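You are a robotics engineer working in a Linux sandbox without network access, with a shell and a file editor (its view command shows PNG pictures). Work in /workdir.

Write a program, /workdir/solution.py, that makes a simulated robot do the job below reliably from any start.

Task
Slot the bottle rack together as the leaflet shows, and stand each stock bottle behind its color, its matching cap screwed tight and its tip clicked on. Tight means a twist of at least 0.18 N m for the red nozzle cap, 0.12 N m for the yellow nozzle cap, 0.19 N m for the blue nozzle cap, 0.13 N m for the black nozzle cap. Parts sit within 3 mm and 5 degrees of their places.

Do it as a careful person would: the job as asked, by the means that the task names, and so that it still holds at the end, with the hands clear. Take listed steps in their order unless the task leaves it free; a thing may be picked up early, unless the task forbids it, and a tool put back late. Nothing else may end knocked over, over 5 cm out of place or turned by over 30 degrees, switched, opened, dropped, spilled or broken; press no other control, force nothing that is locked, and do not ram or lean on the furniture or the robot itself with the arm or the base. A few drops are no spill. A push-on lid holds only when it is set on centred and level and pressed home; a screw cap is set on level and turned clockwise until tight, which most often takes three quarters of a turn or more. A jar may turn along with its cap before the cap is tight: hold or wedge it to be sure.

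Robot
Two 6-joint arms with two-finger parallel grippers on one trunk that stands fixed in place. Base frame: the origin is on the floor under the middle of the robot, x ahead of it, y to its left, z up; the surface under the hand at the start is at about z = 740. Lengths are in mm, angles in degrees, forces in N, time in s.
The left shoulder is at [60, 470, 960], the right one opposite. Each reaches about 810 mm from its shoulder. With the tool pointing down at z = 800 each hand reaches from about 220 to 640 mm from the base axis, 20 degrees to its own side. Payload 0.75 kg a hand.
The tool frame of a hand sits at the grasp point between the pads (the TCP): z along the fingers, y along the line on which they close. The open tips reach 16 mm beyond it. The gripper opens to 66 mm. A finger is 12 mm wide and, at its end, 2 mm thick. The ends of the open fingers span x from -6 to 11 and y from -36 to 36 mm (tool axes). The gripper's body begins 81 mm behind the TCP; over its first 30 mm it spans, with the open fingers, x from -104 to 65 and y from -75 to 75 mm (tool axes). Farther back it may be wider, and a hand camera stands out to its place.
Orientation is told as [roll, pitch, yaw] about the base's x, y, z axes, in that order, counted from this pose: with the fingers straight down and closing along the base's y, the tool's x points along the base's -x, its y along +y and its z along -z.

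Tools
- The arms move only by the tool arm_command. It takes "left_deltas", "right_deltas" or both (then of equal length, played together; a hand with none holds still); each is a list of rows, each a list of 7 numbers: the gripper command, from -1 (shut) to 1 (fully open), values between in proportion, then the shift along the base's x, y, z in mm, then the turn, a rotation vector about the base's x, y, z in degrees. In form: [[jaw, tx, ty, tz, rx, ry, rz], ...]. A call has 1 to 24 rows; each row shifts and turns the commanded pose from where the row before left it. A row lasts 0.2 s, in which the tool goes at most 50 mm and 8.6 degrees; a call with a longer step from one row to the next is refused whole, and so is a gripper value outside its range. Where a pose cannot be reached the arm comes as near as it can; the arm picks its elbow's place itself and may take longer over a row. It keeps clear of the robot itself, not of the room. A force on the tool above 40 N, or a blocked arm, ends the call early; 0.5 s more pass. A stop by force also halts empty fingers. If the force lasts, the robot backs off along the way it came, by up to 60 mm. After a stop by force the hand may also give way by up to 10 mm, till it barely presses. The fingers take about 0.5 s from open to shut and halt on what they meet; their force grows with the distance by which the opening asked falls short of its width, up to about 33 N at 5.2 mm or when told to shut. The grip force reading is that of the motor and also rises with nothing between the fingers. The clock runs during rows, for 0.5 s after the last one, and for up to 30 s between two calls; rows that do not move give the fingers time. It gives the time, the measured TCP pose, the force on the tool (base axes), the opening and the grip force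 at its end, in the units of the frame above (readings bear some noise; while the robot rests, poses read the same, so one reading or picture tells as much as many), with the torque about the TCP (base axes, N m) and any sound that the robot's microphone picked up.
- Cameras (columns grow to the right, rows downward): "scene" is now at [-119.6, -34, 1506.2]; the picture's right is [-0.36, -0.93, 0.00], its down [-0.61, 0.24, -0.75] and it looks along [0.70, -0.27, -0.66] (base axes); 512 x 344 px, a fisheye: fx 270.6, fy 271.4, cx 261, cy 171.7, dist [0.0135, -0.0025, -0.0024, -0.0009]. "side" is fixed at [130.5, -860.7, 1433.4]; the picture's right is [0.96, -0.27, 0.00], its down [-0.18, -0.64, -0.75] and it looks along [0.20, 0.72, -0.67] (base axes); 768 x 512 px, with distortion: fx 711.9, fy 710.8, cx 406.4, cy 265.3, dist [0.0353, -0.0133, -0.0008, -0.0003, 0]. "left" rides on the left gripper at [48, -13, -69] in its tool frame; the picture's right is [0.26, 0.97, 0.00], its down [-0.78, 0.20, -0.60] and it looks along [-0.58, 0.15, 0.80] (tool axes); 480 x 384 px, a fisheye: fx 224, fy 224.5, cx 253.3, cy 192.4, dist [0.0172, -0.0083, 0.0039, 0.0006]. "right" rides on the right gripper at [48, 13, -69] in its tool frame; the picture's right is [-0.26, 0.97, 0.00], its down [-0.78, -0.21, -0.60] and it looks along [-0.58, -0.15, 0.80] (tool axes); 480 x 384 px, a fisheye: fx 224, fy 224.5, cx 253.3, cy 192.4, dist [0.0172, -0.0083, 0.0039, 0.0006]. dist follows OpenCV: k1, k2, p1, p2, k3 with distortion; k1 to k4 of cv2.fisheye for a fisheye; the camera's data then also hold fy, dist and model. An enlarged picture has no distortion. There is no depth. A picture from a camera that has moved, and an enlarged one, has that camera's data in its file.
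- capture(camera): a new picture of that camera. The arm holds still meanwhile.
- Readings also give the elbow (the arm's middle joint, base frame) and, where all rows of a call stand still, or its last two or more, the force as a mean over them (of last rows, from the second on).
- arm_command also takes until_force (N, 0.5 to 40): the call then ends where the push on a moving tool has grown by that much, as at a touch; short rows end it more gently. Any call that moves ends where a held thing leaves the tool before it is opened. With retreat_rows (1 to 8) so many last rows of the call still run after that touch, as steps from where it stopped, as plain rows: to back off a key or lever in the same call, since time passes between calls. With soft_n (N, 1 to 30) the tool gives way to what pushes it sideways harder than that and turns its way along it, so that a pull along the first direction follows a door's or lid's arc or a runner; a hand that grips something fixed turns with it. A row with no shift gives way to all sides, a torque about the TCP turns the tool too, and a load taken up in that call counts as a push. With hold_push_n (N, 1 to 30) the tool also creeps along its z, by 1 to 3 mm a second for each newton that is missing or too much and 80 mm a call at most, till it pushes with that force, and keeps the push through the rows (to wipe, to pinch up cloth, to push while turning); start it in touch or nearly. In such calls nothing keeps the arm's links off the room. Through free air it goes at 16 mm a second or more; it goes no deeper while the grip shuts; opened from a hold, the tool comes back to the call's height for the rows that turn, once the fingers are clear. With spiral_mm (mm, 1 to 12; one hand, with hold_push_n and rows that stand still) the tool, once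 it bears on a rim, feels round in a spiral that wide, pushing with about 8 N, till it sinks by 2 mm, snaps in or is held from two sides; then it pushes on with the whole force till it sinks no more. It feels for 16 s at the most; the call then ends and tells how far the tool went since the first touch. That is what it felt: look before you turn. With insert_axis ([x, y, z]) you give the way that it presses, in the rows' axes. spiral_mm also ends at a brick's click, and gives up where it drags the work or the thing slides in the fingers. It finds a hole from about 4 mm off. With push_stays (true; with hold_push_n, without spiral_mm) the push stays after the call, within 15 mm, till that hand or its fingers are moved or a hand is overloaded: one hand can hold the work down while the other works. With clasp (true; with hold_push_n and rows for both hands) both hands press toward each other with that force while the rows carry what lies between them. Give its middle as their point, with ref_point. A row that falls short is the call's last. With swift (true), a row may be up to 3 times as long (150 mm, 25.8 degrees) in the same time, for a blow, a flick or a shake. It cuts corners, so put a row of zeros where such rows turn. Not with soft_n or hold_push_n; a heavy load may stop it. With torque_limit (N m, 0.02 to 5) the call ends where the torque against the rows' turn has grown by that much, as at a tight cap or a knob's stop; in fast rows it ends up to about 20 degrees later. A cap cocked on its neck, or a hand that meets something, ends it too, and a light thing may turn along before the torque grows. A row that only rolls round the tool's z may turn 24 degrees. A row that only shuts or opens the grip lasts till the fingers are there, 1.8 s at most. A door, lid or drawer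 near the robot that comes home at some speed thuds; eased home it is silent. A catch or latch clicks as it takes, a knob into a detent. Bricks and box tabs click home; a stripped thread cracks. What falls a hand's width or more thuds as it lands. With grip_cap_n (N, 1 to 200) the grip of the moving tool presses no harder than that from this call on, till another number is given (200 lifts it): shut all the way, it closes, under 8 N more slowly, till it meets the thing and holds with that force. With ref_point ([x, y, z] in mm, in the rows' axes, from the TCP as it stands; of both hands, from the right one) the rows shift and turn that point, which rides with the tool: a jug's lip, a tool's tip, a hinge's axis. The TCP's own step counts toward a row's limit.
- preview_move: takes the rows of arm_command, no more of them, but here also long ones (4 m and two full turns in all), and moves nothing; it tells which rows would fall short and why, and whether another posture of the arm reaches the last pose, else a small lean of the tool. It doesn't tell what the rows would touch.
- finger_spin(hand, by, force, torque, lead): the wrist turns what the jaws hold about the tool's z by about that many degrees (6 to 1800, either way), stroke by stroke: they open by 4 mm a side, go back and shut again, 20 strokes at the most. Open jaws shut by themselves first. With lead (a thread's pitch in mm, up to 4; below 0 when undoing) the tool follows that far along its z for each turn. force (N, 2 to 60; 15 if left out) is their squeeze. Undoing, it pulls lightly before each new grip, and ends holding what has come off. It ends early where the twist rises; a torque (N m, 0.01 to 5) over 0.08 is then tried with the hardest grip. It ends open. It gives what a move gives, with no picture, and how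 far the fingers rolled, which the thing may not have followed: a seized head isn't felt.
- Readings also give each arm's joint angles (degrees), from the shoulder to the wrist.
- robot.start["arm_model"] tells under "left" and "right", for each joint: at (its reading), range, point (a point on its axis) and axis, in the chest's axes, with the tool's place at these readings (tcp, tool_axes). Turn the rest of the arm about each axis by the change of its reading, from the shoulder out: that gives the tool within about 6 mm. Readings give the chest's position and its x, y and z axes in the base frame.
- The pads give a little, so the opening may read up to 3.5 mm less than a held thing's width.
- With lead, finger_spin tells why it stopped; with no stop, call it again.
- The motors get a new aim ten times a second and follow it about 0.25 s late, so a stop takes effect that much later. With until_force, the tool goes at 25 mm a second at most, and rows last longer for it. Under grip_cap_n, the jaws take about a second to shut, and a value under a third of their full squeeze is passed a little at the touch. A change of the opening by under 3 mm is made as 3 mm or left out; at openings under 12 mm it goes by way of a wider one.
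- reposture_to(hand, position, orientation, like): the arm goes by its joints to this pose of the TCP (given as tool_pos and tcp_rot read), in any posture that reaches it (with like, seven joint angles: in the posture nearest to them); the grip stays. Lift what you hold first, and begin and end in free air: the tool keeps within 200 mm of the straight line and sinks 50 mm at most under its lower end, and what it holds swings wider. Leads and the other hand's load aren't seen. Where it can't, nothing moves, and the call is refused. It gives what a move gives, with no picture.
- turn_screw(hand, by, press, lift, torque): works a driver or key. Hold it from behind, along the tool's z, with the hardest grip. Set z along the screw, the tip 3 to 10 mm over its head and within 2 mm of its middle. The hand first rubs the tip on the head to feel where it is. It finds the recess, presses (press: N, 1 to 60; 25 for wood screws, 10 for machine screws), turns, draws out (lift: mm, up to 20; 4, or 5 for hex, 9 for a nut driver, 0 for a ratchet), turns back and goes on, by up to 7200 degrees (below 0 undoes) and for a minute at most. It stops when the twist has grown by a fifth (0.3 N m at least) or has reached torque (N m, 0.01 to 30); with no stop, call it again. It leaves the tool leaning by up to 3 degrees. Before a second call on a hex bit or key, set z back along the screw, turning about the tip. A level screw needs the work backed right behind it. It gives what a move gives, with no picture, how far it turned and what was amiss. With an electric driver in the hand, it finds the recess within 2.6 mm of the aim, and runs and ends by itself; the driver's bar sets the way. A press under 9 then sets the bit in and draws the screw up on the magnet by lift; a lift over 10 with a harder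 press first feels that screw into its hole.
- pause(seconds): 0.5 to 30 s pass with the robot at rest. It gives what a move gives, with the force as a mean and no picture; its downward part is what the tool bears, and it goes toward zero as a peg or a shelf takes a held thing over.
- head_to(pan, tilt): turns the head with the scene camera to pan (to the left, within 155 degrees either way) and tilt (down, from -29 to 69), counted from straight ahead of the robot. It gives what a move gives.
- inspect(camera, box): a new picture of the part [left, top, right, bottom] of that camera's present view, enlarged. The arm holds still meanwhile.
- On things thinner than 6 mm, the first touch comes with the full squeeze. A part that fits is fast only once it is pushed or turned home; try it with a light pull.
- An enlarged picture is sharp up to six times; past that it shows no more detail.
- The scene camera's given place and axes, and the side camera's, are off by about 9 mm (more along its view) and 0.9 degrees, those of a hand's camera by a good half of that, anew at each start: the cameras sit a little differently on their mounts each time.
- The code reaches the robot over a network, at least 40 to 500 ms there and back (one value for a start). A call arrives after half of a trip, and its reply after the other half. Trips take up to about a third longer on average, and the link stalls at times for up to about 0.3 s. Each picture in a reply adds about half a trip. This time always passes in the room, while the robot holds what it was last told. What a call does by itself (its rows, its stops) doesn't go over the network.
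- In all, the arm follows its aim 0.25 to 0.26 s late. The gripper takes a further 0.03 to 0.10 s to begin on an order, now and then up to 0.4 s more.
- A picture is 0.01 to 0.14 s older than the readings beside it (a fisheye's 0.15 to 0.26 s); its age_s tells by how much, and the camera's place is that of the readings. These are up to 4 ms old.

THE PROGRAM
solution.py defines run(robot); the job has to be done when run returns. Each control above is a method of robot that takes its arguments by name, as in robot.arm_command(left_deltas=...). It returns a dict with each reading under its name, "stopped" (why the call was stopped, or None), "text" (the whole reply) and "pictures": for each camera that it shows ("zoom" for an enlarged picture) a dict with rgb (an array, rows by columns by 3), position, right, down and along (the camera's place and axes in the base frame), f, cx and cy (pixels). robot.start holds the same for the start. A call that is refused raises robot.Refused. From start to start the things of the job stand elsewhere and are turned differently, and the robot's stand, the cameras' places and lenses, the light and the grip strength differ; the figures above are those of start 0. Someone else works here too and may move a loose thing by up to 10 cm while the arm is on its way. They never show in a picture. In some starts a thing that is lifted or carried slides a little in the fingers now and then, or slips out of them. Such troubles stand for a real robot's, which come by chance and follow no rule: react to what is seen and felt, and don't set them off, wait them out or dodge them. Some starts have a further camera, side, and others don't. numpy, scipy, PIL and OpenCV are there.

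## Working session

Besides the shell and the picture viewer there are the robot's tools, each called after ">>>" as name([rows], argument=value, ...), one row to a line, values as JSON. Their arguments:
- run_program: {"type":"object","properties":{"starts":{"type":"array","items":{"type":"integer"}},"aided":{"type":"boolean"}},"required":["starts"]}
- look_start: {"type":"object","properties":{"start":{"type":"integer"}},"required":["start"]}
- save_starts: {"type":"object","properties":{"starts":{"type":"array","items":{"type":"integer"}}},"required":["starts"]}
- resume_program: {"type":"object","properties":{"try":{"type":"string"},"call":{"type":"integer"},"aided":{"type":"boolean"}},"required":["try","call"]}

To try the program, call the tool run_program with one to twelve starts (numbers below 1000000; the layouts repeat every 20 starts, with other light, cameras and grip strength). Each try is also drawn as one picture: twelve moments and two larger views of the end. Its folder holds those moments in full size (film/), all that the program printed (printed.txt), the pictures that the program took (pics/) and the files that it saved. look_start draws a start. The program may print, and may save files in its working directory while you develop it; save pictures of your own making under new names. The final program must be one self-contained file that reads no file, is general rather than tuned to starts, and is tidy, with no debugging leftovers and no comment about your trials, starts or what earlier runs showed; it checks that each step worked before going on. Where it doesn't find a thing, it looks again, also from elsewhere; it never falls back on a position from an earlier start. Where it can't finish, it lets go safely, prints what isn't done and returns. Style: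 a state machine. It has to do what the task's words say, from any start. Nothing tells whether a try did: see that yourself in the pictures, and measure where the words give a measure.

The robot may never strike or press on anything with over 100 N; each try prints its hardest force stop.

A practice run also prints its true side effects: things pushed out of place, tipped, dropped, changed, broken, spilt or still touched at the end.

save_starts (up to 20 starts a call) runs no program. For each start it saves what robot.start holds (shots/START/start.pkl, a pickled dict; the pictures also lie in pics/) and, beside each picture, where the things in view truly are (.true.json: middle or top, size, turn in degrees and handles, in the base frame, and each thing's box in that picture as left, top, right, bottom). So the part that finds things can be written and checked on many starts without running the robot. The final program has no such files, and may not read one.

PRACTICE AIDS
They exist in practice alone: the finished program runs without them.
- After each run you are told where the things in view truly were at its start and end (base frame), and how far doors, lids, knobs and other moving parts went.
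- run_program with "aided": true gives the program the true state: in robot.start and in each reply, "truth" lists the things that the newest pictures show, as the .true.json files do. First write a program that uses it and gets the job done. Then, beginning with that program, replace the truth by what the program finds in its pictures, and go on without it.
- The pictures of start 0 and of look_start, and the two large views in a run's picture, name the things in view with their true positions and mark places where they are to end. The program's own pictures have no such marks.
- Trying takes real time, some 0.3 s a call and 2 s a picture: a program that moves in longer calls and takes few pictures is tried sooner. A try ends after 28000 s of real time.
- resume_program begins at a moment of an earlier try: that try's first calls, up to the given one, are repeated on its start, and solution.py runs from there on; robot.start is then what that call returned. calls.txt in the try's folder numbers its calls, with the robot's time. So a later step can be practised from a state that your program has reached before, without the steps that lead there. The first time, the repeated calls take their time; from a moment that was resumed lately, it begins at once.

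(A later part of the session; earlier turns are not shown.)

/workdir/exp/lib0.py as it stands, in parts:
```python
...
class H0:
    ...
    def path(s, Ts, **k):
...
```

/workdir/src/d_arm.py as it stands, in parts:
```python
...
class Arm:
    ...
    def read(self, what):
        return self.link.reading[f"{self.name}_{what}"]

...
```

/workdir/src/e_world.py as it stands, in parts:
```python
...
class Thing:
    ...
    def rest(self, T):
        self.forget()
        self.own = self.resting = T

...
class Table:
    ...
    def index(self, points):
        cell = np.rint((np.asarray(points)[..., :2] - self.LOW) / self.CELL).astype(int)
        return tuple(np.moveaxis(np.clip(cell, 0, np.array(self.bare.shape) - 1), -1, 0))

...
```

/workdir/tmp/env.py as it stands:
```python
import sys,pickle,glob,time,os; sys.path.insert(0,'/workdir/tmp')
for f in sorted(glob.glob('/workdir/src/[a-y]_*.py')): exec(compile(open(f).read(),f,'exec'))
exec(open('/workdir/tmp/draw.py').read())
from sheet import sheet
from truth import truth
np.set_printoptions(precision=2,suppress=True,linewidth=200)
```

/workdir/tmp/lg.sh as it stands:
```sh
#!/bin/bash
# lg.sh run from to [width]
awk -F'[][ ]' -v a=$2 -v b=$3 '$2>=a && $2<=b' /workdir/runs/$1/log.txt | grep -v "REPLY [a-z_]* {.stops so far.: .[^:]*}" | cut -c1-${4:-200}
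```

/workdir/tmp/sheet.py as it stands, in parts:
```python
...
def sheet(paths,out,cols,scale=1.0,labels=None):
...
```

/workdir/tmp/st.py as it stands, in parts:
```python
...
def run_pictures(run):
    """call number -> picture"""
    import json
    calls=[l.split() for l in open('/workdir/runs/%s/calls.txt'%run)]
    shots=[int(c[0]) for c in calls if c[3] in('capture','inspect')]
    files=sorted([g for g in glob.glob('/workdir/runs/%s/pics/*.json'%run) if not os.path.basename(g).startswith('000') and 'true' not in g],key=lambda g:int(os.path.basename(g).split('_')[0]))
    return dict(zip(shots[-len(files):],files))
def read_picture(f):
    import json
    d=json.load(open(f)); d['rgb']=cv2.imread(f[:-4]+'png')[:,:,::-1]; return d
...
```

```bash
cd /workdir && tmp/lg.sh 025_start169 1070 1112 170; tmp/lg.sh 025_start169 1209 1245 170;  tmp/lg.sh 025_start169 1285 1324 150
```

```text
[1070 1591]   look base 0.74/280 [ 0.  -0.1  0.2 -0.3  0.1 -0. ] | blue bottle 0.64/28 [-0.3  0.1  0.3  0.   0.4 -0. ] | blue cap 0.90/52 [ 0.4  0.   0.5  0.4  0.9 -0. ] 
[1070 1591] check blue tip [ 0.2  0.2 -0.3] 1.2
[1070 1591] STATE CHOOSE  
[1070 1591] STATE EXAMINE click the black tip on 
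[1072 1596] spot black tip [(0.78, [247.0, -44.0, 748.0], 1)]
[1073 1596]   look black tip 1.00/11 [ 1.  -1.7 -0.1 -0.  -0.1 -0. ] [7]
[1073 1596] STATE TAKE click the black tip on 
[1073 1596] plan black tip 0 left 1.0 [71. 53. 61. -3. 65. 22.] [ 56.  15. 104.  -2.  58.  -4.] 0
[1075 1598]   look black tip 1.00/22 [ 0.3 -0.1 -0.2 -0.   0.   0. ] [13]
[1077 1600]   look black tip 1.00/31 [ 0.  -0.1 -0.   0.   0.1 -0. ] [19]
[1080 1604]   shut black tip 11.5 32.6
[1082 1607] STATE FIT click the black tip on 
[1084 1610]   look base 0.81/245 [-0.1 -0.2 -0.  -0.2  0.   0. ] | black bottle 0.86/42 [-0.9 -0.7 -0.2  1.1 -0.1  0. ] | black cap 0.56/62 [-1.1 -2.8  0.   1.3 -0.2  0. 
[1085 1614]   go 22.0 al0.0 ac0.0 [ 1.7  2.2 22.7 -0.1 -0.1  0.1] [1.6, -1.0, 3.0]
[1086 1614]   look base 0.79/238 [-0.  -0.2  0.3 -0.4  0.  -0. ] | black bottle 0.81/37 [-0.6  0.7 -0.   0.4  0.7 -0. ] | black cap 0.55/55 [ 1.1 -0.3  0.4  0.7  1.1 -0. 
[1091 1620]   hover [ 0.2 -0.2 20.2 -0.   0.1  0. ]
[1092 1622]   go 8.0 al0.0 ac0.0 [ 3.7  0.6 14.5  0.2 -0.9 -0.3] [2.8, -3.8, 12.3]
[1093 1623]   go 22.0 al0.0 ac0.0 [ 0.  -0.2 21.9 -0.   0.1 -0.2] [0.1, 0.9, -5.2]
[1094 1623]   look base 0.73/222 [ 0.2  0.3 -0.1 -0.2 -0.1 -0. ] | black bottle 0.79/42 [-0.1  0.7 -0.2  0.1  0.2 -0. ] | black cap 0.56/54 [ 0.6  0.2  0.3  0.5  0.3 -0. 
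[1098 1628]   hover [ 0.3  0.2 20.6  0.1 -0.  -0.1]
[1099 1630]   go 8.0 al0.0 ac0.0 [ 3.6  0.1 14.7  0.1 -0.7 -0.1] [1.4, -1.5, 12.9]
[1100 1631]   go 22.0 al-1.2 ac0.0 [-1.2 -0.7 22.5 -0.1  0.2 -0. ] [0.4, 0.7, -4.5]
[1101 1631]   look base 0.73/224 [-0.  -0.3  0.3 -0.3 -0.1  0. ] | black bottle 0.72/43 [ 0.1 -0.5 -0.  -0.3  0.   0. ] | black cap 0.67/51 [ 0.4 -0.3  0.5 -0.2 -0.1  0. 
[1104 1635]   hover [-1.2 -0.2 19.6 -0.1  0.7  0.1]
[1105 1637]   go 8.0 al-1.2 ac0.0 [ 2.4  0.5 14.6  0.1 -0.8  0.2] [2.1, -2.6, 13.0]
[1106 1638]   go 22.0 al-0.0 ac-1.2 [-0.3 -0.6 21.9  0.1 -0.1 -0. ] [-0.1, 1.1, -4.9]
[1107 1638]   look base 0.76/231 [-0.4  0.2 -0.  -0.3  0.1 -0. ] | black bottle 0.74/39 [-0.3  0.1  0.1 -0.2  0.  -0. ] | black cap 0.67/54 [ 0.2  0.1  0.6 -0.2 -0.1 -0. 
[1209 1764] STATE PUT_ASIDE click the black tip on 
[1210 1764]   look  | HELD 0.96/26 [-0.3 -0.   0.1  0.1 -0.6 -0. ] [15, 14]
[1218 1776]   look black tip 1.00/21 [ 1.4 -0.9  0.   0.   0.  -0. ] [13]
[1218 1776] STATE CHOOSE  
[1218 1776] STATE TAKE click the black tip on 
[1218 1776] plan black tip 0 left 0.9 [31. 38. 93. -4. 48. -2.] [59. 19. 98. -7. 65.  1.] 0
[1220 1777]   look black tip 1.00/24 [ 0.  -0.2 -0.1  0.   0.  -0. ] [14]
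[1222 1779]   look black tip 1.00/33 [0.1 0.3 0.3 0.  0.1 0. ] [20]
[1228 1786]   shut black tip 11.5 33.2
[1230 1789] STATE FIT click the black tip on 
[1232 1792]   look base 0.78/243 [ 0.1 -0.2  0.  -0.5  0.2  0. ] | black bottle 0.69/39 [ 0.3 -0.4 -0.  -0.6  0.1  0. ] | black cap 0.70/57 [ 0.1  1.2 -0.3 -0.7 -0.   0. 
[1233 1796]   go 22.0 al0.0 ac0.0 [ 1.3 -0.4 24.1 -0.1 -0.1  0.1] [3.4, -7.3, -0.3]
[1234 1796]   look base 0.77/242 [ 0.1  0.2  0.2 -0.4  0.2  0. ] | black bottle 0.63/41 [-0.1  0.4  0.1 -0.2  0.4  0. ] | black cap 0.70/61 [ 0.9  0.6 -0.1 -0.2  0.6  0. 
[1240 1803]   hover [-0.4  0.6 20.   0.1  0.2 -0.1]
[1241 1805]   go 8.0 al0.0 ac0.0 [ 2.4 -0.2 12.9 -0.1 -0.3  0. ] [1.0, -3.3, 12.0]
[1242 1806]   go 22.0 al0.0 ac0.0 [-0.   0.4 21.6  0.   0.  -0. ] [0.5, 0.7, -4.9]
[1243 1806]   look base 0.77/236 [-0.  -0.4 -0.1 -0.4  0.2 -0. ] | black bottle 0.66/38 [ 0.1 -0.1  0.2 -0.3  0.1 -0. ] | black cap 0.65/57 [ 0.4  0.3  0.2 -0.2 -0.1 -0. 
[1286 1862]   hover [ 0.4 -0.  20.  -0.2  0.1  0.3]
[1287 1863]   go 8.0 al0.0 ac0.0 [ 2.8  0.3 13.5  0.1 -0.7 -0. ] [1.6, -1.6, 11.6]
[1288 1865]   go 22.0 al-1.2 ac0.0 [-1.4  0.4 21.7 -0.1  0.3 -0.2] [-0.2, 0.3, -3.9]
[1289 1865]   look base 0.79/238 [-0.2 -0.2  0.  -0.4  0.2  0.1] | black bottle 0.61/38 [-0.2 -0.4  0.3 -0.4  0.3  0.1] | black cap 0.64/53 [ 0.5  0.3
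[1290 1867]   hover [-0.9 -0.  20.4 -0.1  0.3 -0.1]
[1291 1869]   go 8.0 al-1.2 ac0.0 [ 1.6 -0.9 12.9  0.1 -0.3 -0.1] [2.8, -3.2, 10.1]
[1292 1870]   go 22.0 al-0.0 ac-1.2 [-0.4 -1.5 21.9  0.2  0.  -0.1] [0.4, 0.0, -4.1]
[1293 1870]   look base 0.78/237 [ 0.1 -0.1  0.4 -0.5  0.2  0. ] | black bottle 0.59/39 [-0.3 -0.1  0.9 -0.5  0.5  0. ] | black cap 0.57/56 [ 0.7  1. 
[1297 1876]   hover [-0.3 -1.4 19.6  0.5  0.1 -0.1]
[1298 1877]   go 8.0 al-0.0 ac-1.2 [ 2.2 -1.8 12.4  0.2 -0.5 -0.2] [0.5, -3.9, 10.7]
[1299 1879]   go 2 [ 4.3 -1.5 11.9  0.1 -1.6 -0.1] [-0.5, -2.8, 17.5]
[1300 1880]   press 4 [ 4.1 -1.  10.   0.1 -1.4 -0.1] [-1.1, -1.6, 19.6]
[1301 1882]   press 8 [ 4.  -0.6  8.8  0.1 -1.2 -0.3] [1.0, -2.8, 21.2]
[1302 1883]   press 12 [ 3.2 -0.1  7.7  0.1 -1.  -0.3] [-2.7, 0.2, 20.8]
[1303 1884]   press 16 [ 3.6 -0.2  6.7  0.1 -1.1 -0.2] [0.9, -4.5, 23.5]
[1304 1886]   press 21 [ 2.7  0.4  3.9  0.3 -0.7 -0.4] [1.8, -4.7, 24.5]
[1305 1887]   press 26 [ -4.7  -0.6 -10.2   0.3   1.5  -0.5] [1.2, -4.3, 16.7]
[1305 1887] STATE RECOVER click the black tip on the black tip does not click on
[1307 1890] STATE FIT click the black tip on 
[1309 1891]   look base 0.80/250 [-0.1 -0.1  0.  -0.5  0.2 -0. ] | black bottle 0.80/35 [-0.7  1.   0.  -0.7 -0.  -0. ] | black cap 0.57/63 [-0.9  2.5
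[1310 1894]   go 22.0 al0.0 ac0.0 [ 1.2 -0.7 23.  -0.  -0.  -0.2] [1.3, -2.1, 3.4]
[1311 1894]   look base 0.80/244 [ 0.1  0.3  0.1 -0.4  0.3 -0. ] | black bottle 0.70/40 [-0.3  0.6  0.4 -0.3  0.6 -0. ] | black cap 0.69/64 [ 0.8  1. 
[1317 1901]   hover [-0.1 -0.2 20.2 -0.1 -0.3  0. ]
[1318 1903]   go 8.0 al0.0 ac0.0 [ 0.6 -0.1  9.4  0.1 -0.4 -0.1] [0.4, -1.5, 2.8]
[1319 1905]   go 2 [ 2.  -0.1  5.2 -0.  -0.7 -0.1] [2.1, -4.3, 8.4]
[1320 1906]   press 4 [ 1.8  0.6  5.1 -0.  -0.7  0. ] [0.2, -2.8, 13.8]
[1321 1907]   press 8 [ 2.2  0.9  5.  -0.  -0.7 -0.1] [2.1, -4.2, 16.7]
[1322 1908]   press 12 [ 2.1  0.9  4.9 -0.  -0.7 -0. ] [0.6, -2.5, 19.7]
[1323 1910]   press 16 [ 1.6  1.   3.8  0.1 -0.7 -0. ] [1.2, -4.3, 20.8]
[1324 1911]   press 21 [-4.1 -0.4 -8.9 -0.1  1.1 -0.1] [0.3, -1.7, 10.7]
[1324 1911] STATE RECOVER click the black tip on the black tip does not click on
```

```bash
cd /workdir && cat tmp/sheet.py | head -20; grep -B14 -A12 "held thing left" runs/025_start173/log.txt | cut -c1-190 | head -50
```

```text
import sys,cv2,numpy as np
def sheet(paths,out,cols,scale=1.0,labels=None):
    ims=[cv2.imread(p) if isinstance(p,str) else p for p in paths]
    h=max(i.shape[0] for i in ims if i is not None);w=max(i.shape[1] for i in ims if i is not None)
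    rows=(len(ims)+cols-1)//cols
    S=np.zeros((rows*h,cols*w,3),np.uint8)
    for k,i in enumerate(ims):
        if i is None: continue
        r,c=divmod(k,cols);S[r*h:r*h+i.shape[0],c*w:c*w+i.shape[1]]=i
        cv2.putText(S,str(labels[k]) if labels else str(k),(c*w+5,r*h+20),0,0.6,(0,255,0),2)
    if scale!=1: S=cv2.resize(S,None,fx=scale,fy=scale,interpolation=cv2.INTER_AREA if scale<1 else cv2.INTER_CUBIC)
    cv2.imwrite(out,S)
if __name__=='__main__':
    sheet(sys.argv[4:],sys.argv[1],int(sys.argv[2]),float(sys.argv[3]),[p.split('/')[-1][:14] for p in sys.argv[4:]])
[196 323]   wriggle 5 [ 0.7  1.4  7.6  0.1 -0.1 -0.1] [-4.0, 3.9, 3.8]
[197 325]   go -3.5 ya0.0 [ 1.4  0.9  0.9  0.2 -0.2 -0.1] [-4.7, 4.6, 7.3]
[201 330] STATE CHECK slot in divider 3 
[202 330]   look base 0.95/626 [ 0.2 -1.8  0.2 -0.  -0.2  0.4] | divider 0.82/80 [ 0.7 -1.6  1.   0.2 -0.4  0. ] [376]
[202 330] check divider [-0.5 -0.3  0.8] 0.3
[202 330] STATE CHOOSE  
[202 330] STATE TAKE slot in divider 4 
[202 330] plan divider 0 left 6.2 [ 26.  10. 135.   1.  36.  26.] [ 54.  32.  95.   0.  53. -43.] 0
[204 334]   look divider 0.93/86 [-0.2  0.3  0.5  0.1  0.1 -0.3] [46]
[206 336]   look divider 0.96/105 [ 0.1 -0.1  1.   0.2  0.3  0.1] [59]
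[210 341]   shut divider 4.8 32.9
[212 344] STATE FIT slot in divider 4 
[214 347]   look base 0.93/640 [ 0.3  0.4  0.7  0.  -0.1 -0.1] | HELD 0.83/107 [ 1.7  0.  -1.  -0.2  1.7 -0.3] [383, 390]
[214 347]   BIAS divider [-0.3 -1.4  0.5] [-0.4 -0.4 -0.5]
[215 350]    REPLY arm_command {'stopped': 'stopped in row 3 (left hand): the held thing left the tool; the commanded pose is now the measured one', 'stopped in row 3 (left hand)': 'the held
[215 350] STATE RECOVER slot in divider 4 the left arm was stopped: stopped in row 3 (left hand): the held thing left the tool; the commanded pose is now the measured one
[218 354] STATE CHOOSE  
[218 354] STATE TAKE slot in divider 4 
[218 354] plan divider 0 left 6.1 [21. 30. 99.  0. 51. 21.] [ 54.  32.  95.   0.  54. -43.] 0
[220 358]   look divider 0.92/86 [-0.3  0.2  0.5  0.   0.1 -0.2] [45]
[222 360]   look divider 0.96/106 [-0.1 -0.1  0.9  0.1  0.2  0. ] [60]
[229 368]   shut divider 4.8 33.2
[231 371] STATE FIT slot in divider 4 
[233 375]   look base 0.90/641 [-0.1  0.2  0.6  0.1 -0.1  0. ] | HELD 0.82/108 [ 1.  -0.  -0.5 -0.1  0.9 -0.3] [367, 376]
[233 375]   BIAS divider [-0.9 -0.3  0.6] [-0.9  0.3  0. ]
[234 378]   go 62.0 al-3.0 ac1.5 ro6.0 [-3.2  1.2 62.8  6.  -0.2 -0. ] [5.8, -8.1, -2.9]
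[235 378]   look base 0.89/639 [ 0.1 -0.3  0.4 -0.   0.  -0.1] | HELD 0.85/109 [ 1.1  0.1 -0.6 -0.2  1.  -0.3] [364, 371]
[235 378]   BIAS divider [-0.4 -0.9  1.3] [-0.5 -0.3  0.6]
```

```bash
cd /workdir && python - <<'E'
import cv2,sys
sys.path.insert(0,'tmp')
from sheet import sheet
ims=[]
import glob
for n in (1086,1094,1234,1311):
    im=cv2.imread('runs/025_start169/o%04d.jpg'%n); ims.append(im[250:700,250:700])
exec(open('/workdir/tmp/st.py').read())
P=run_pictures('025_start169')
for n in (1086,1234):
    im=read_picture(P[n])['rgb'][:,:,::-1]; im=(255*(im/255.)**0.6).astype('uint8'); ims.append(cv2.resize(im,None,fx=2,fy=2,interpolation=cv2.INTER_CUBIC)[250:700,250:700])
sheet(ims,'tmp/s.png',3)
E
```

```text
(no output)
```

View /workdir/tmp/s.png

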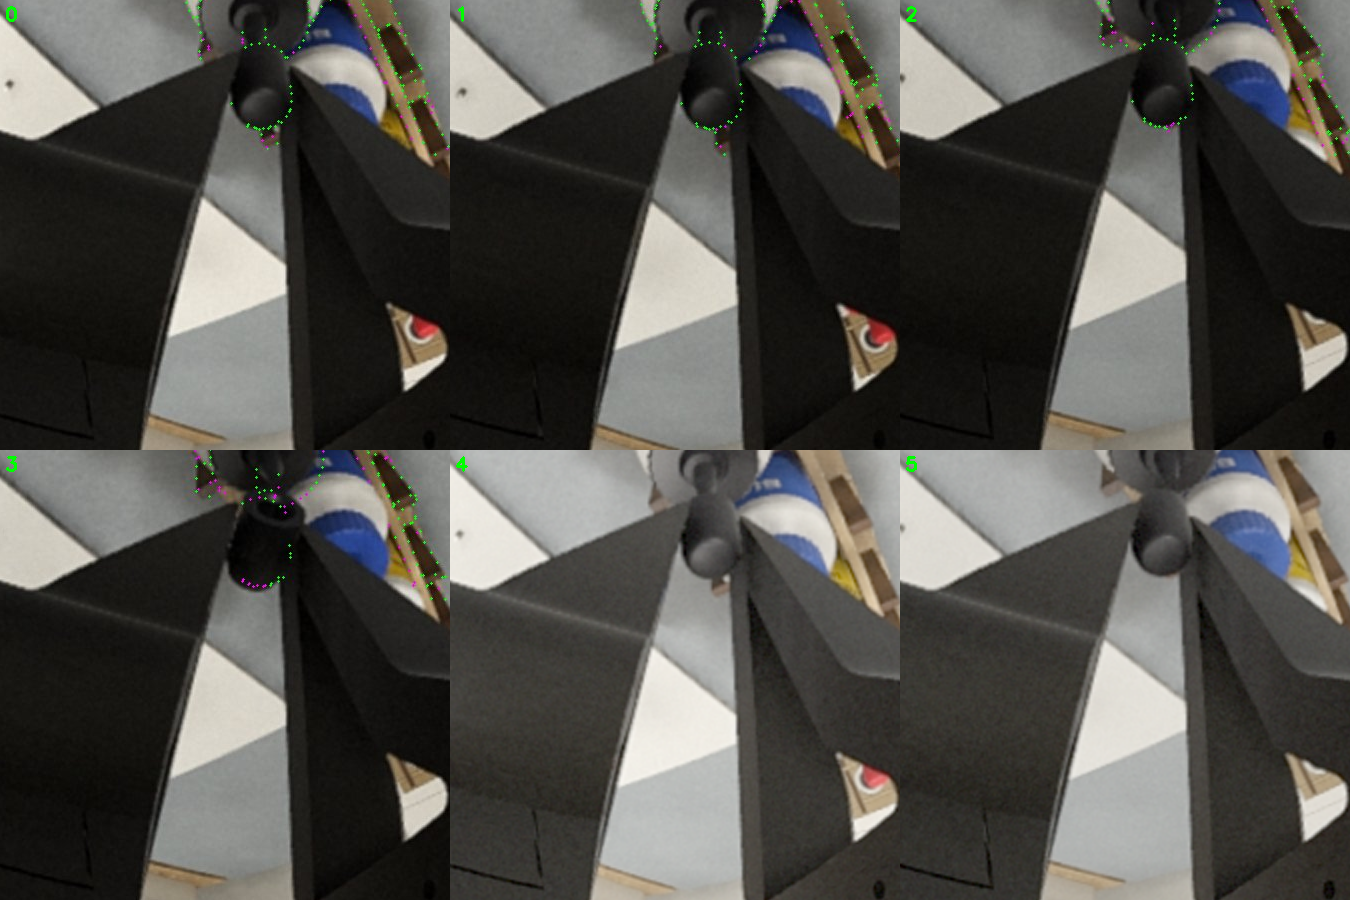

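```bash
cd /workdir && sed -n 222,245p src/b_shapes.py; python - <<'E'
import cv2,sys
sys.path.insert(0,'tmp')
from sheet import sheet
ims=[]
for n in (1084,1086,1094,1234):
    im=cv2.imread('runs/025_start169/o%04d.jpg'%n)[140:400,390:630]; im=(255*(im/255.)**0.6).astype('uint8'); ims.append(cv2.resize(im,None,fx=1.5,fy=1.5,interpolation=cv2.INTER_CUBIC))
exec(open('/workdir/tmp/st.py').read())
P=run_pictures('025_start169')
for n in (1084,1086,1094,1234):
    im=read_picture(P[n])['rgb'][70:200,195:315,::-1]; im=(255*(im/255.)**0.5).astype('uint8'); ims.append(cv2.resize(im,None,fx=3,fy=3,interpolation=cv2.INTER_CUBIC))
sheet(ims,'tmp/s.png',4)
E
grep -h -A1 "hover" runs/025_*/log.txt runs/024_*/log.txt | grep "go 8.0" | awk '{print}' | sed 's/.*ac[-0-9.]* //' | cut -c1-40 | tr -d '[]' | awk '{printf "(%s %s %s) ", $1,$2,$3}' | cut -c1-1500
```

```text
    return Faceted(PINE, pieces, edges, [((-132, -3, 0), (132, 3, RAIL_HEIGHT))], labels, step=1.5)


def bottle_shape(c):
    return Turned(c, [(0, 0, WHITE, 0), (21.5, 0, WHITE, 0), (23.4, 2, WHITE, 0), (23.4, 14, c, 1), (23.4, 79, WHITE, 1),
                      (23.4, 84, WHITE, 0), (21.8, 87.5, WHITE, 0), (13, 93, WHITE, 0), (13, BOTTLE_HEIGHT, WHITE, 0),
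                      (11.8, BOTTLE_HEIGHT, MOTLEY, 1), (11.8, 92, MOTLEY, 0), (0, 92, MOTLEY, 0)], [(23.4, 85), (20.5, 89), (13, BOTTLE_HEIGHT)])


def cap_shape(c):
    return Turned(c, [(0, 0, c, 0), (16.2, 0, c, 1), (16.2, 13, c, 1), (7.2, 13, c, 0), (4.6, 18.5, c, 0), (3, 18.5, c, 0),
                      (3, 27, c, 0), (1.7, CAP_HEIGHT, c, 1), (0, CAP_HEIGHT, c, 0)],
                  [(16.3, 13), (7, 18.5), (3, CAP_HEIGHT)], step=0.6)


def tip_shape(c):
    return Turned(c, [(0, 0, c, 0), (6.25, 0, c, 1), (6.25, 15, c, 0), (5.6, 17, c, 0), (4.2, TIP_HEIGHT - 0.2, c, 1),
                      (0, TIP_HEIGHT, c, 0)], [(6.25, TIP_HEIGHT)], step=0.5)


BASE, DIVIDER, RAIL = rack_base_shape(), divider_shape(), rail_shape()
BOTTLE = {name: bottle_shape(c) for name, c in COLORS.items()}
CAP = {name: cap_shape(c) for name, c in COLORS.items()}
TIP = {name: tip_shape(c) for name, c in COLORS.items()}
(-0.1 -1.7 7.9) (1.1 -0.5 9.2) (1.4 -1. 11.4) (1.8 -0. 11.1) (1.2 -0.3 11.4) (-1. -0.6 10.) (0.5 0.4 11.2) (2.4 -0.3 11.1) (0.2 -0.2 9.8) (-0.2 -0.8 10.6) (0.1 -0.1 11.) (1.7 0.3 11.6) (0. -0.2 9.2) (1.2 0.5 10.7) (1.9 0.5 11.4) (3.7 0.6 14.5) (3.6 0.1 14.7) (2.4 0.5 14.6) (3.3 -0.8 13.7) (2.4 0.1 12.9) (3.9 0.9 13.8) (2.5 -0.7 12.9) (3.4 -0.9 13.) (1.1 -0.6 12.6) (2.2 -1.6 12.7) (3.5 -0.6 12.9) (2.5 0.2 12.8) (2.7 0.2 12.7) (1.6 -0.8 12.5) (1.8 -0. 12.7) (2.5 -0.5 13.) (3.4 -0.9 12.9) (2.3 1. 13.6) (2.4 -0.2 12.9) (1.9 0.6 13.1) (1.2 -0.2 13.1) (1.9 -1.1 12.6) (3.6 -0.5 12.9) (2.5 1.9 13.2) (2.7 0.6 13.1) (2.8 0.3 13.5) (1.6 -0.9 12.9) (2.2 -1.8 12.4) (0.6 -0.1 9.4) (-1.4 -0.4 10.5) (1.6 0.6 12.6) (1.2 -0. 12.) (1.3 1. 11.9) (1.1 -1.2 9.) (0.5 0.9 10.5) (0.7 -0.1 9.1) (1.8 0.9 10.) (1.7 0. 10.) (1. 0.7 11.3) (-1.8 0.9 11.) (-1.7 0.8 16.9) (-1.1 -0.6 9.4) (1.2 0.7 7.5) 
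```

View /workdir/tmp/s.png

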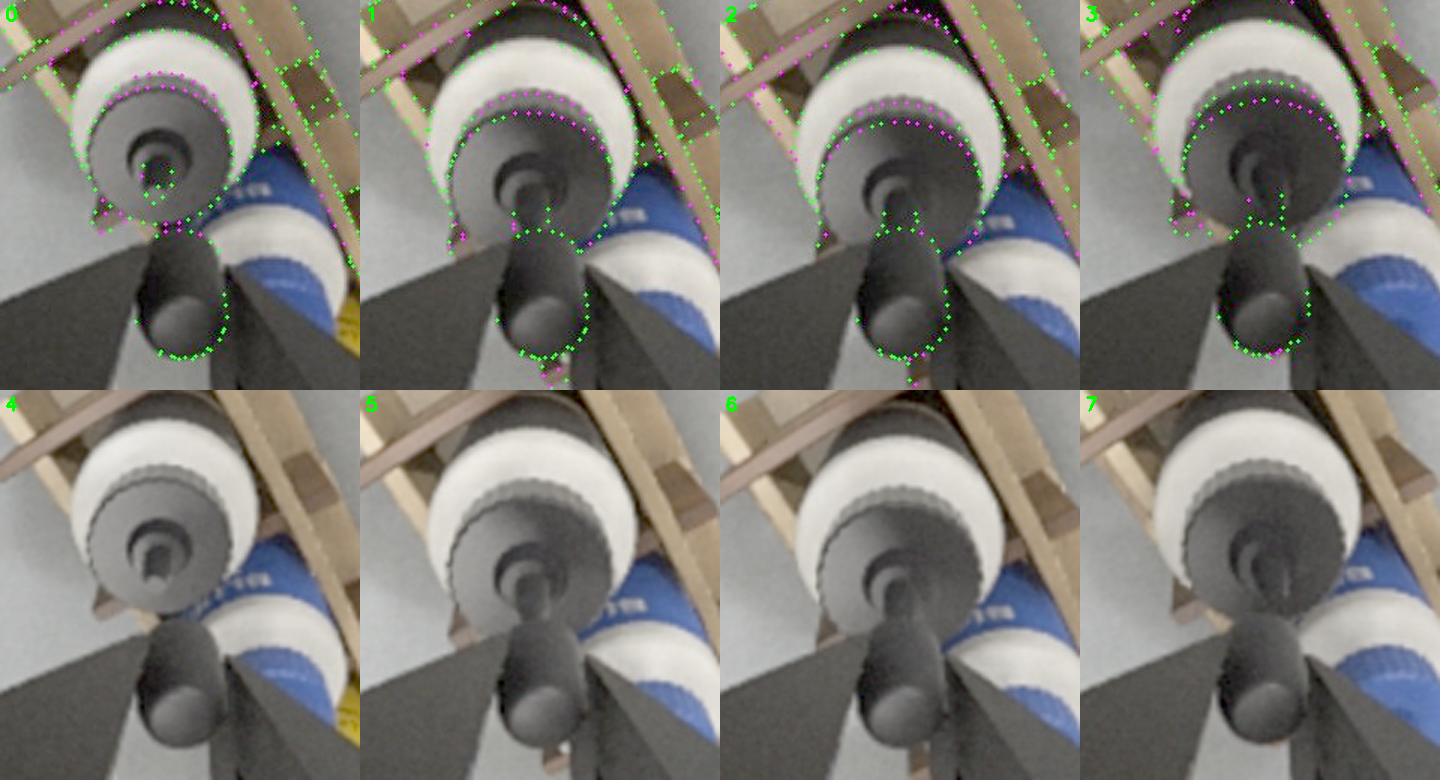

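```bash
cd /workdir && python - <<'E'
import re,glob
for f in sorted(glob.glob('runs/02[45]_*/log.txt')):
    L=open(f).read().split('\n'); name=''
    for i,l in enumerate(L):
        if 'STATE FIT' in l: name=l.split('FIT ')[1][:22]
        if ' go 2 [' in l and 'tip' in name:
            g=lambda s:[float(x) for x in re.findall(r'-?\d+\.?\d*',s[s.index('[',3):])]
            prev=g(L[i-1]); cur=g(l); rest=[]
            for m in L[i+1:i+12]:
                if 'press' in m: rest.append('%.0f'%g(m)[2])
                elif 'snap' in m and 'REPLY' in m: rest.append('SNAP')
                elif 'STATE' in m: break
            if i%2 or 'black' in name: print(f[5:17],name[10:17],'h8 %.1f F%.0f'%(prev[2],prev[8]),'h2 %.1f F%.0f'%(cur[2],cur[8]),' '.join(rest))
E
grep -n "def edge_evidence" -A32 src/c_vision.py; grep -n "^class Turned" -A42 src/b_shapes.py
```

```text
024_start140 red tip h8 10.5 F6 h2 7.3 F6 6 SNAP 1
024_start140 yellow  h8 12.0 F4 h2 10.6 F6 5 SNAP 0
024_start142 black t h8 9.0 F5 h2 9.3 F13 7 4 -3 -12 -14 -14
184:def edge_evidence(view, uv, edges, reach):
185-    """How much each offset along the normals looks like the expected edge."""
186-    across, (left, right) = edges["across"], edges["material"]
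187-    offsets = np.arange(-reach - 3, reach + 3.5)
188-    line = uv[:, None] + offsets[:, None] * across[:, None]
189-    sideways = across[:, None, ::-1] * (1, -1)
190-    tones = sum(view.sample(view.tones, line + k * sideways) for k in (-1, 0, 1)) / 3
191-    change = (tones[:, 4:-2] - tones[:, 2:-4]) / ((tones[:, 5:-1] + tones[:, 1:-5]) / 2 + 12)
192-    light = change.mean(-1)
193-    strength = np.sqrt(light ** 2 + 2.0 * ((change - light[..., None]) ** 2).sum(-1))
194-    steep = np.linalg.norm(tones[:, 4:-2] - tones[:, 2:-4], axis=-1)
195-
196-    def fits(own, other):
197-        chance = view.odds_at(line, np.minimum(np.where(own == OPEN, other, own), TABLE)[:, None])
198-        anything = np.where(own == OPEN, other, own) >= SHEEN
199-        return np.where(anything[:, None], 0.7, np.where((own == OPEN)[:, None], 1 - chance, chance))
200-
201-    before, after = fits(left, right), fits(right, left)
202-    sides = (0.06 + (before[:, :-6] + before[:, 1:-5]) / 2) * (0.06 + (after[:, 6:] + after[:, 5:-1]) / 2)
203-    same = (left == right)[:, None]
204-    wrong_way = same & (np.abs(edges["rise"]) > 0.6)[:, None] & (light * edges["rise"][:, None] < 0)
205-    score = sides * np.where(wrong_way, 0.3, 1.0) * strength / (strength + 0.12) * np.where(same, 0.7, 1.0)
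206-    peak = np.zeros_like(steep, bool)
207-    peak[:, 1:-1] = (steep[:, 1:-1] >= steep[:, :-2]) & (steep[:, 1:-1] > steep[:, 2:])
208-    peak &= (strength > 0.03) & view.shows(line[:, 3:-3], 2)
209-    curve = np.ones_like(steep)
210-    curve[:, 1:-1] = 2 * steep[:, 1:-1] - steep[:, :-2] - steep[:, 2:]
211-    place = offsets[3:-3] + np.gradient(steep, axis=1) / np.maximum(curve, 1e-6)
212-    return np.where(peak, score, 0.0), np.where(peak, place, 0.0)
213-
214-
215-def skew_rows(gradient, arm):
216-    """Derivative of gradient . dP for a shift (mm) and a turn (degrees) with lever `arm`."""
90:class Turned:
91-    """A body of revolution about z. Each profile row is radius, height, the material up to
92-    the next row, and whether the circle there shows as an edge. `drums` (radius, top) enclose it."""
93-
94-    def __init__(self, material, profile, drums, step=1.0):
95-        self.material, self.drums, self.step = material, np.array(drums, float), step
96-        table = np.array(profile, float)
97-        self.r0, self.z0, self.r1, self.z1 = table[:-1, 0], table[:-1, 1], table[1:, 0], table[1:, 1]
98-        self.materials = table[:-1, 2].astype(int)
99-        self.middle = vec(0, 0, (table[:, 1].min() + table[:, 1].max()) / 2)
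100-        self.radius = np.hypot(table[:, 0], table[:, 1] - self.middle[2]).max() + 2
101-        points, tangents, faces, drawn = [], [], [], []
102-        for k, (r, z, _, shows) in enumerate(profile[1:-1], 1):
103-            a = np.arange(0, 2 * math.pi, step / r)
104-            outward = np.c_[np.cos(a), np.sin(a), np.zeros(len(a))]
105-            points.append(r * outward + z * UP)
106-            tangents.append(np.cross(UP, outward) * step)
107-            faces.append([(self.z1[j] - self.z0[j]) * outward - (self.r1[j] - self.r0[j]) * UP for j in (k - 1, k)])
108-            drawn += [bool(shows)] * len(a)
109-        self.points, self.tangents, self.faces, self.drawn = np.vstack(points), np.vstack(tangents), np.hstack(faces), np.array(drawn)
110-
111-    def outline(self, eye):
112-        use = self.drawn | ((self.faces * (eye - self.points)).sum(-1).prod(0) < 0)
113-        points, tangents = [self.points[use]], [self.tangents[use]]
114-        bearing, distance = math.atan2(eye[1], eye[0]), math.hypot(eye[0], eye[1]) + 1e-9
115-        for r0, z0, r1, z1 in zip(self.r0, self.z0, self.r1, self.z1):
116-            if z1 - z0 < 0.5:
117-                continue
118-            grazing = (r0 + (r1 - r0) * (eye[2] - z0) / (z1 - z0)) / distance
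119-            if abs(grazing) < 1:
120-                n = max(1, int(math.hypot(r1 - r0, z1 - z0) / self.step))
121-                for a in (bearing - math.acos(grazing), bearing + math.acos(grazing)):
122-                    low, high = vec(r0 * math.cos(a), r0 * math.sin(a), z0), vec(r1 * math.cos(a), r1 * math.sin(a), z1)
123-                    points.append(low + np.outer((np.arange(n) + 0.5) / n, high - low))
124-                    tangents.append(np.tile((high - low) / n, (n, 1)))
125-        return np.vstack(points), np.vstack(tangents)
126-
127-    def cast(self, eye, rays):
128-        dr, dz = self.r1 - self.r0, self.z1 - self.z0
129-        dz = np.where(np.abs(dz) < 0.01, 0.01, dz)
130-        k = dr / dz
131-        base, rate = self.r0 + k * (eye[2] - self.z0), rays[:, 2:] * k
132-        a = (rays[:, :2] ** 2).sum(1)[:, None] - rate ** 2Traceback (most recent call last):
  File "<stdin>", line 8, in <module>
  File "<stdin>", line 7, in <lambda>
ValueError: substring not found
```

```bash
cd /workdir && cat > tmp/tips.py <<'E'
import re,glob,sys
for f in sorted(glob.glob('runs/%s_*/log.txt'%sys.argv[1])):
    L=open(f).read().split('\n'); name=''; out=[]
    for i,l in enumerate(L):
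        if 'STATE FIT' in l: name=l.split('FIT ')[1][:22]
        if ' go 2 [' in l and 'tip' in name:
            g=lambda s:[float(x) for x in re.findall(r'-?\d+\.?\d*',s[s.index('[',3):])]
            prev=g([m for m in L[i-4:i] if ' go ' in m][-1]); cur=g(l); rest=[]
            for m in L[i-2:i+12]:
                if ' press' in m: rest.append('%.0f'%g(m)[2])
                elif 'snap' in m and 'REPLY' in m: rest.append('SNAP')
                elif 'STATE' in m: break
            out.append('%s %.1f/%.0fN %.1f/%.0fN %s'%(name[10:13],prev[2],prev[8],cur[2],cur[8],' '.join(rest)))
    if out: print(f[5:17],' | '.join(out))
E
python tmp/tips.py '02[45]'; grep -n "def colour_odds\|def odds\|class View" src/c_vision.py; sed -n 1,75p src/c_vision.py
```

```text
024_start140 red 10.5/6N 7.3/6N 6 SNAP 1 | yel 12.0/4N 10.6/6N 5 SNAP 0 | blu 11.9/4N 10.4/7N 5 SNAP 0
024_start142 bla 9.0/5N 9.3/13N 7 4 -3 -12 -14 -14 | bla 9.0/4N 4.4/5N 2 1 -1 -1 -1
024_start145 red 10.5/4N 10.8/3N 5 SNAP 1 | bla 9.1/4N 4.8/7N 2 1 0 -1 SNAP -4 | yel 10.0/4N 10.8/2N 6 4 SNAP 0 | blu 10.0/4N 6.0/7N SNAP 0
024_start147 red 11.3/6N 7.2/6N SNAP 1 | yel 11.0/6N 7.1/9N SNAP 0 | blu 9.4/6N 7.5/12N SNAP 2 | bla 7.5/8N 5.3/12N SNAP 1
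025_start161 red 7.9/4N 7.5/3N 5 SNAP 0 | yel 9.2/5N 6.6/6N SNAP -0 | blu 11.4/5N 7.5/5N 5 SNAP 0 | bla 11.1/4N 7.1/5N 5 SNAP 0
025_start166 red 11.4/4N 6.9/6N 5 SNAP 0 | yel 10.0/5N 9.5/4N 5 SNAP 0 | blu 11.2/4N 9.7/6N 5 SNAP 0 | bla 11.1/5N 6.9/8N SNAP 1
025_start168 red 9.8/3N 7.2/6N 5 SNAP 0 | yel 10.6/4N 7.2/5N 6 4 SNAP 0 | blu 11.0/3N 7.5/5N 5 SNAP 1 | bla 11.6/5N 8.2/6N 5 SNAP 1
025_start169 red 9.2/3N 8.2/5N 2 SNAP -1 | yel 10.7/4N 6.9/6N 5 SNAP -1 | blu 11.4/5N 8.4/9N 5 SNAP 2 | bla 12.4/11N 11.9/18N 10 9 8 7 4 -10 | bla 9.4/3N 5.2/8N 5 5 5 4 -9
5:class View:
61:    def odds(self):
66:    def odds_at(self, uv, material):


# ---------------------------------------------------------------- pictures

class View:
    """One picture with its lens; T is the camera's place as the robot reports it."""

    def __init__(self, picture, cast=(0.0, 0.0)):
        self.rgb = np.ascontiguousarray(picture["rgb"])
        self.height, self.width = self.rgb.shape[:2]
        u, _, vt = np.linalg.svd(np.c_[picture["right"], picture["down"], picture["along"]])
        self.T = pose(picture["position"], u @ vt)
        self.focal = vec(picture["f"], picture.get("fy", picture["f"]))
        self.centre = vec(picture["cx"], picture["cy"])
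        self.fisheye = picture.get("model") == "fisheye"
        self.dist = np.array(picture["dist"], float) if self.fisheye else None
        smooth = cv2.GaussianBlur(self.rgb.astype(np.float32), (0, 0), 0.6)
        red, green, blue = np.moveaxis(np.log(smooth + 8), 2, 0)
        light = (red + green + blue) / 3
        self.level = float(np.percentile(light[::3, ::3], 90))
        self.features = np.dstack([red - green - cast[0], blue - green - cast[1], light - self.level]).astype(np.float32)
        self.tones = smooth

    def bent(self, theta):
        s = theta * theta
        k = self.dist
        return theta * (1 + s * (k[0] + s * (k[1] + s * (k[2] + s * k[3]))))

    def project(self, P):
        """Pixels of points given in the camera's frame."""
        if self.fisheye:
            r = np.hypot(P[..., 0], P[..., 1]) + 1e-9
            scale = self.bent(np.minimum(np.arctan2(r, P[..., 2]), 1.5)) / r
        else:
            scale = 1 / np.maximum(P[..., 2], 1e-3)
        return P[..., :2] * scale[..., None] * self.focal + self.centre

    def rays(self, uv):
        xy = (np.asarray(uv, float) - self.centre) / self.focal
        r = np.hypot(xy[..., 0], xy[..., 1]) + 1e-9
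        theta = np.arctan(r)
        if self.fisheye:
            theta = r.copy()
            for _ in range(4):
                theta += r - self.bent(theta)
        return np.concatenate([xy * (np.sin(theta) / r)[..., None], np.cos(theta)[..., None]], -1)

    def shows(self, uv, margin=3):
        inside = (uv[..., 0] >= margin) & (uv[..., 0] < self.width - margin)
        inside &= (uv[..., 1] >= margin) & (uv[..., 1] < self.height - margin)
        if self.fisheye and self.width < 500:
            inside &= np.linalg.norm(uv - self.centre, axis=-1) < 228 - margin
        return inside

    def sample(self, image, uv):
        grid = uv.reshape(-1, uv.shape[-2], 2).astype(np.float32)
        out = cv2.remap(image, grid[..., 0], grid[..., 1], cv2.INTER_LINEAR, borderMode=cv2.BORDER_REPLICATE)
        return out.reshape(*uv.shape[:-1], -1)

    @property
    def odds(self):
        if not hasattr(self, "_odds"):
            self._odds = material_odds(self.features, self.tones > 246)
        return self._odds

    def odds_at(self, uv, material):
        u = np.clip(np.rint(uv[..., 0]).astype(int), 0, self.width - 1)
        v = np.clip(np.rint(uv[..., 1]).astype(int), 0, self.height - 1)
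        return self.odds[v, u, material]


# Mean and spread of each material in log(red/green), log(blue/green) and log brightness.
PALETTE = np.array([
    [0.20, -0.33, -0.30, 0.09, 0.13, 0.40],
    [0.40, -0.22, -1.10, 0.12, 0.13, 0.40],
```

```bash
cd /workdir && cat tmp/rl.py; sed -n 75,100p src/c_vision.py; sed -n 216,300p src/c_vision.py; for r in 024_start142 024_start145 024_start147 025_start161 025_start166 025_start168; do grep -A4 "STATE FIT click the black" runs/$r/log.txt | grep -E "look|FIT" | head -3 | sed 's/\[[-0-9. ]*\]//2g' | cut -c1-130 | tr '\n' ' '; echo; done
```

```text
"""rl.py run:statecall:lookcall:arm:thing[:opening] ... -> replays looks"""
exec(open('/workdir/tmp/st.py').read())
ims=[]
def seen(scene, arm, view, best, expected, chain, fits):
    camera, bodies, free, slid = best
    s = ' | '.join('%s %.2f/%d %s' % (t.name, b.agreement, b.seen, deviation(expected @ inv(camera) @ b.T, t.T).round(1)) for t, b in zip(chain, free))
    if arm.held: s += ' | HELD %.2f/%d %s' % (free[-1].agreement, free[-1].seen, deviation(arm.eye() @ inv(camera) @ free[-1].T, arm.first_grip).round(1)) + ' SLID' * slid
    print('  look', s, [round(matched(f[2])) for f in fits]); ims.append(dev_overlay(view,camera,bodies))
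def replay(spec):
    run,sc,lc,an,name,*rest=spec.split(':')
    job=load_state('/workdir/runs/%s/state_%04d.pkl'%(run,int(sc))); arm=getattr(job.hands,an)
    v=View(read_picture(run_pictures(run)[int(lc)]),arm.cast); place_arm(job,arm,v,float(rest[0]) if rest else 66); arm.picture=lambda:v
    th=[t for t in job.scene.things if t.name==name.replace('_',' ')]
    th=min([t for t in th if t.known],key=lambda t:np.linalg.norm(t.middle-arm.tool()[:3,3]))
    job.scene.look(arm,th,shift=4); return job
if __name__=='__main__':
    for spec in sys.argv[1:]: replay(spec)
    while len(ims)%2: ims.append(ims[0]*0)
    cv2.imwrite('/workdir/tmp/s.png',cv2.resize(np.vstack([np.hstack(ims[k:k+2]) for k in range(0,len(ims),2)]),None,fx=.7,fy=.7,interpolation=cv2.INTER_AREA))
    [0.40, -0.22, -1.10, 0.12, 0.13, 0.40],
    [1.15, 0.00, -0.95, 0.35, 0.18, 0.50],
    [0.20, -1.40, -0.70, 0.15, 0.50, 0.50],
    [-0.55, 0.70, -0.80, 0.25, 0.30, 0.50],
    [0.00, 0.00, -1.70, 0.10, 0.10, 0.45],
    [0.01, -0.02, -0.15, 0.04, 0.06, 0.35],
    [-0.08, 0.07, -0.35, 0.04, 0.05, 0.30]], np.float32)


def material_odds(features, burnt):
    """For each pixel, the chance of each material; a burnt-out channel gives only a bound."""
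    out = np.empty(features.shape[:2] + (len(PALETTE),), np.float32)
    glare = np.nonzero(burnt.any(-1))
    red, green, blue = burnt[glare].T
    may_be_higher, may_be_lower = np.c_[red, blue, red & False], np.c_[green, green, red | True]
    for k, row in enumerate(PALETTE):
        miss = (features - row[:3]) / row[3:]
        out[..., k] = (1 + (miss ** 2).sum(-1) / 6) ** -4.5 / row[3:].prod()
        miss = miss[glare]
        miss = np.where(np.where(miss < 0, may_be_higher, may_be_lower), 0.3 * miss, miss)
        out[..., k][glare] = (1 + (miss ** 2).sum(-1) / 6) ** -4.5 * (1.0 if k in (PINE, WHITE) else 0.1)
    return out / out.sum(-1, keepdims=True)


def colour_cast(picture):
    """The camera's tint, taken from the bright, nearly grey pixels."""
    """Derivative of gradient . dP for a shift (mm) and a turn (degrees) with lever `arm`."""
    return np.c_[gradient, np.radians(np.cross(arm, gradient))]


def nudged(T, step, pivot):
    R = turn(step[3:])
    return pose(pivot + R @ (T[:3, 3] - pivot) + step[:3], R @ T[:3, :3])


def deviation(T, reference):
    return np.r_[T[:3, 3] - reference[:3, 3], rotvec(T[:3, :3] @ reference[:3, :3].T)]


def refine(views, camera, bodies, doubt=None, reaches=(8, 4, 2.5), anchors=None, noise=1.0):
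    """Moves the camera and the free bodies until their edges lie on those in the views. `doubt` is the
    covariance of the camera, or of the camera and all free bodies. Returns the camera's pose and the
    new covariance of all of them; each free body gets its pose and a verdict."""
    free = [k for k, body in enumerate(bodies) if body.spread is not None]
    anchors = list(anchors or [camera] + [bodies[k].T for k in free])
    size = 6 * (len(free) + 1)
    prior = np.diag(np.concatenate([np.full(6, 1e-3)] + [bodies[k].spread for k in free]) ** 2)
    if doubt is not None:
        prior[:len(doubt), :len(doubt)] = doubt
    prior = np.linalg.inv(prior)
    normal = prior
    for reach in reaches:
        found = []
        for k in free:
            bodies[k].seen, bodies[k].agreement = 0, 0.0
        for view in views:
            zoom = max(1.0, view.focal[0] / 400) if len(views) > 1 else 1.0
            for slot, k in enumerate(free, 1):
                edges = visible_edges(view, camera, bodies, k)
                if len(edges["local"]):
                    uv = view.project(apply(inv(camera) @ bodies[k].T, edges["local"]))
                    found.append((view, zoom, slot, edges, uv, *edge_evidence(view, uv, edges, math.ceil(reach * zoom) + 1)))
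        for width in reach * vec(0.6, 0.45, 0.3, 0.25):
            normal = prior.copy()
            poses = [camera] + [bodies[k].T for k in free]
            offset = np.concatenate([deviation(T, anchor) for T, anchor in zip(poses, anchors)])
            pull = -prior @ offset
            verdicts = []
            for view, zoom, slot, edges, uv, score, place in found:
                body, across = bodies[free[slot - 1]], edges["across"]
                P = apply(body.T, edges["local"])
                local = apply(inv(camera), P)
                now = view.project(local)
                miss = place - ((now - uv) * across).sum(1)[:, None]
                weight = score * np.exp(-0.5 * (miss / (width * zoom)) ** 2)
                rows, best = np.arange(len(P)), weight.argmax(1)
                miss, trust = miss[rows, best], weight[rows, best] / (weight.sum(1) + 0.08)
                agrees = (np.abs(miss) < 1.5 * zoom) & (score[rows, best] > 0.1)
                verdicts.append((body, np.maximum(edges["say"], agrees).sum(), agrees.sum()))
                gradient = np.stack([((view.project(local + 0.01 * e) - now) * across).sum(1) for e in np.eye(3)], 1)
                gradient = gradient @ camera[:3, :3].T / 0.01
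                J = np.zeros((len(P), size))
                J[:, 6 * slot:6 * slot + 6] = skew_rows(gradient, P - body.T[:3, 3])
                if not body.rides:
                    J[:, :6] = -skew_rows(gradient, P - camera[:3, 3])
                w = trust / (noise * zoom * max(1.0, width)) ** 2
                normal += (J.T * w) @ J
                pull += (J.T * w) @ miss
            step = np.linalg.solve(normal, pull)
            for slot, k in enumerate(free, 1):
                bodies[k].T = nudged(bodies[k].T, step[6 * slot:6 * slot + 6], bodies[k].T[:3, 3])
            moved = nudged(camera, step[:6], camera[:3, 3])
            carry = moved @ inv(camera)
            for k, body in enumerate(bodies):
                if body.rides:
                    body.T = carry @ body.T
                    if k in free:
                        anchors[free.index(k) + 1] = carry @ anchors[free.index(k) + 1]
            camera = moved
        for body, count, matched in verdicts:
            body.agreement = (body.agreement * body.seen + matched) / (body.seen + count)
            body.seen += count
    covariance = np.linalg.inv(normal)
    for slot, k in enumerate(free, 1):
        bodies[k].doubt = covariance[6 * slot:6 * slot + 6, 6 * slot:6 * slot + 6]
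    return camera, covariance


def patches(view, camera, bodies, indices, count=260):
    """Points just inside the outlines of some bodies (sign 1) and just outside (sign -1)."""
    points, materials, signs = [], [], []
[1229 2171] STATE FIT click the black tip on  [1231 2177]   look base 0.85/153  | black bottle 0.76/34  | black cap 0.30/74  | HELD 0.81/16  [80, 86, 81] [1234 2182]   look  | HELD 0.81/16  [7, 4] 
[915 1497] STATE FIT click the black tip on  [917 1500]   look base 0.82/253  | black bottle 0.62/34  | black cap 0.28/68  | HELD 0.91/11  [111, 112, 113] [920 1504]   look  | HELD 1.00/11  [7, 7] 
[1341 1942] STATE FIT click the black tip on  [1343 1945]   look base 0.83/279  | black bottle 0.54/26  | black cap 0.44/64  | HELD 0.87/23  [136, 136, 135] [1345 1948]   look base 0.82/247  | black bottle 0.66/32  | black cap 0.67/73  | HELD 0.87/23  [143, 142, 146] 
[1156 1559] STATE FIT click the black tip on  [1159 1566]   look base 0.76/154  | black bottle 0.75/48  | black cap 0.94/89  | HELD 0.94/18  [130, 129] [1161 1569]   look base 0.82/184  | black bottle 0.81/66  | black cap 0.91/95  | HELD 1.00/18  SLID [165, 164] 
[908 1394] STATE FIT click the black tip on  [910 1397]   look base 0.87/283  | black bottle 0.80/31  | black cap 0.92/69  | HELD 0.96/24  [196, 206] [912 1400]   look base 0.85/290  | black bottle 0.82/38  | black cap 0.91/82  | HELD 0.92/25  [201, 210] 
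[1076 1892] STATE FIT click the black tip on  [1079 1900]   look base 0.80/237  | black bottle 0.56/43  | black cap 0.92/78  | HELD 1.00/20  [155, 149, 147] [1081 1904]   look base 0.80/241  | black bottle 0.52/54  | black cap 0.90/84  | HELD 0.95/20  [157, 155, 159] 
```

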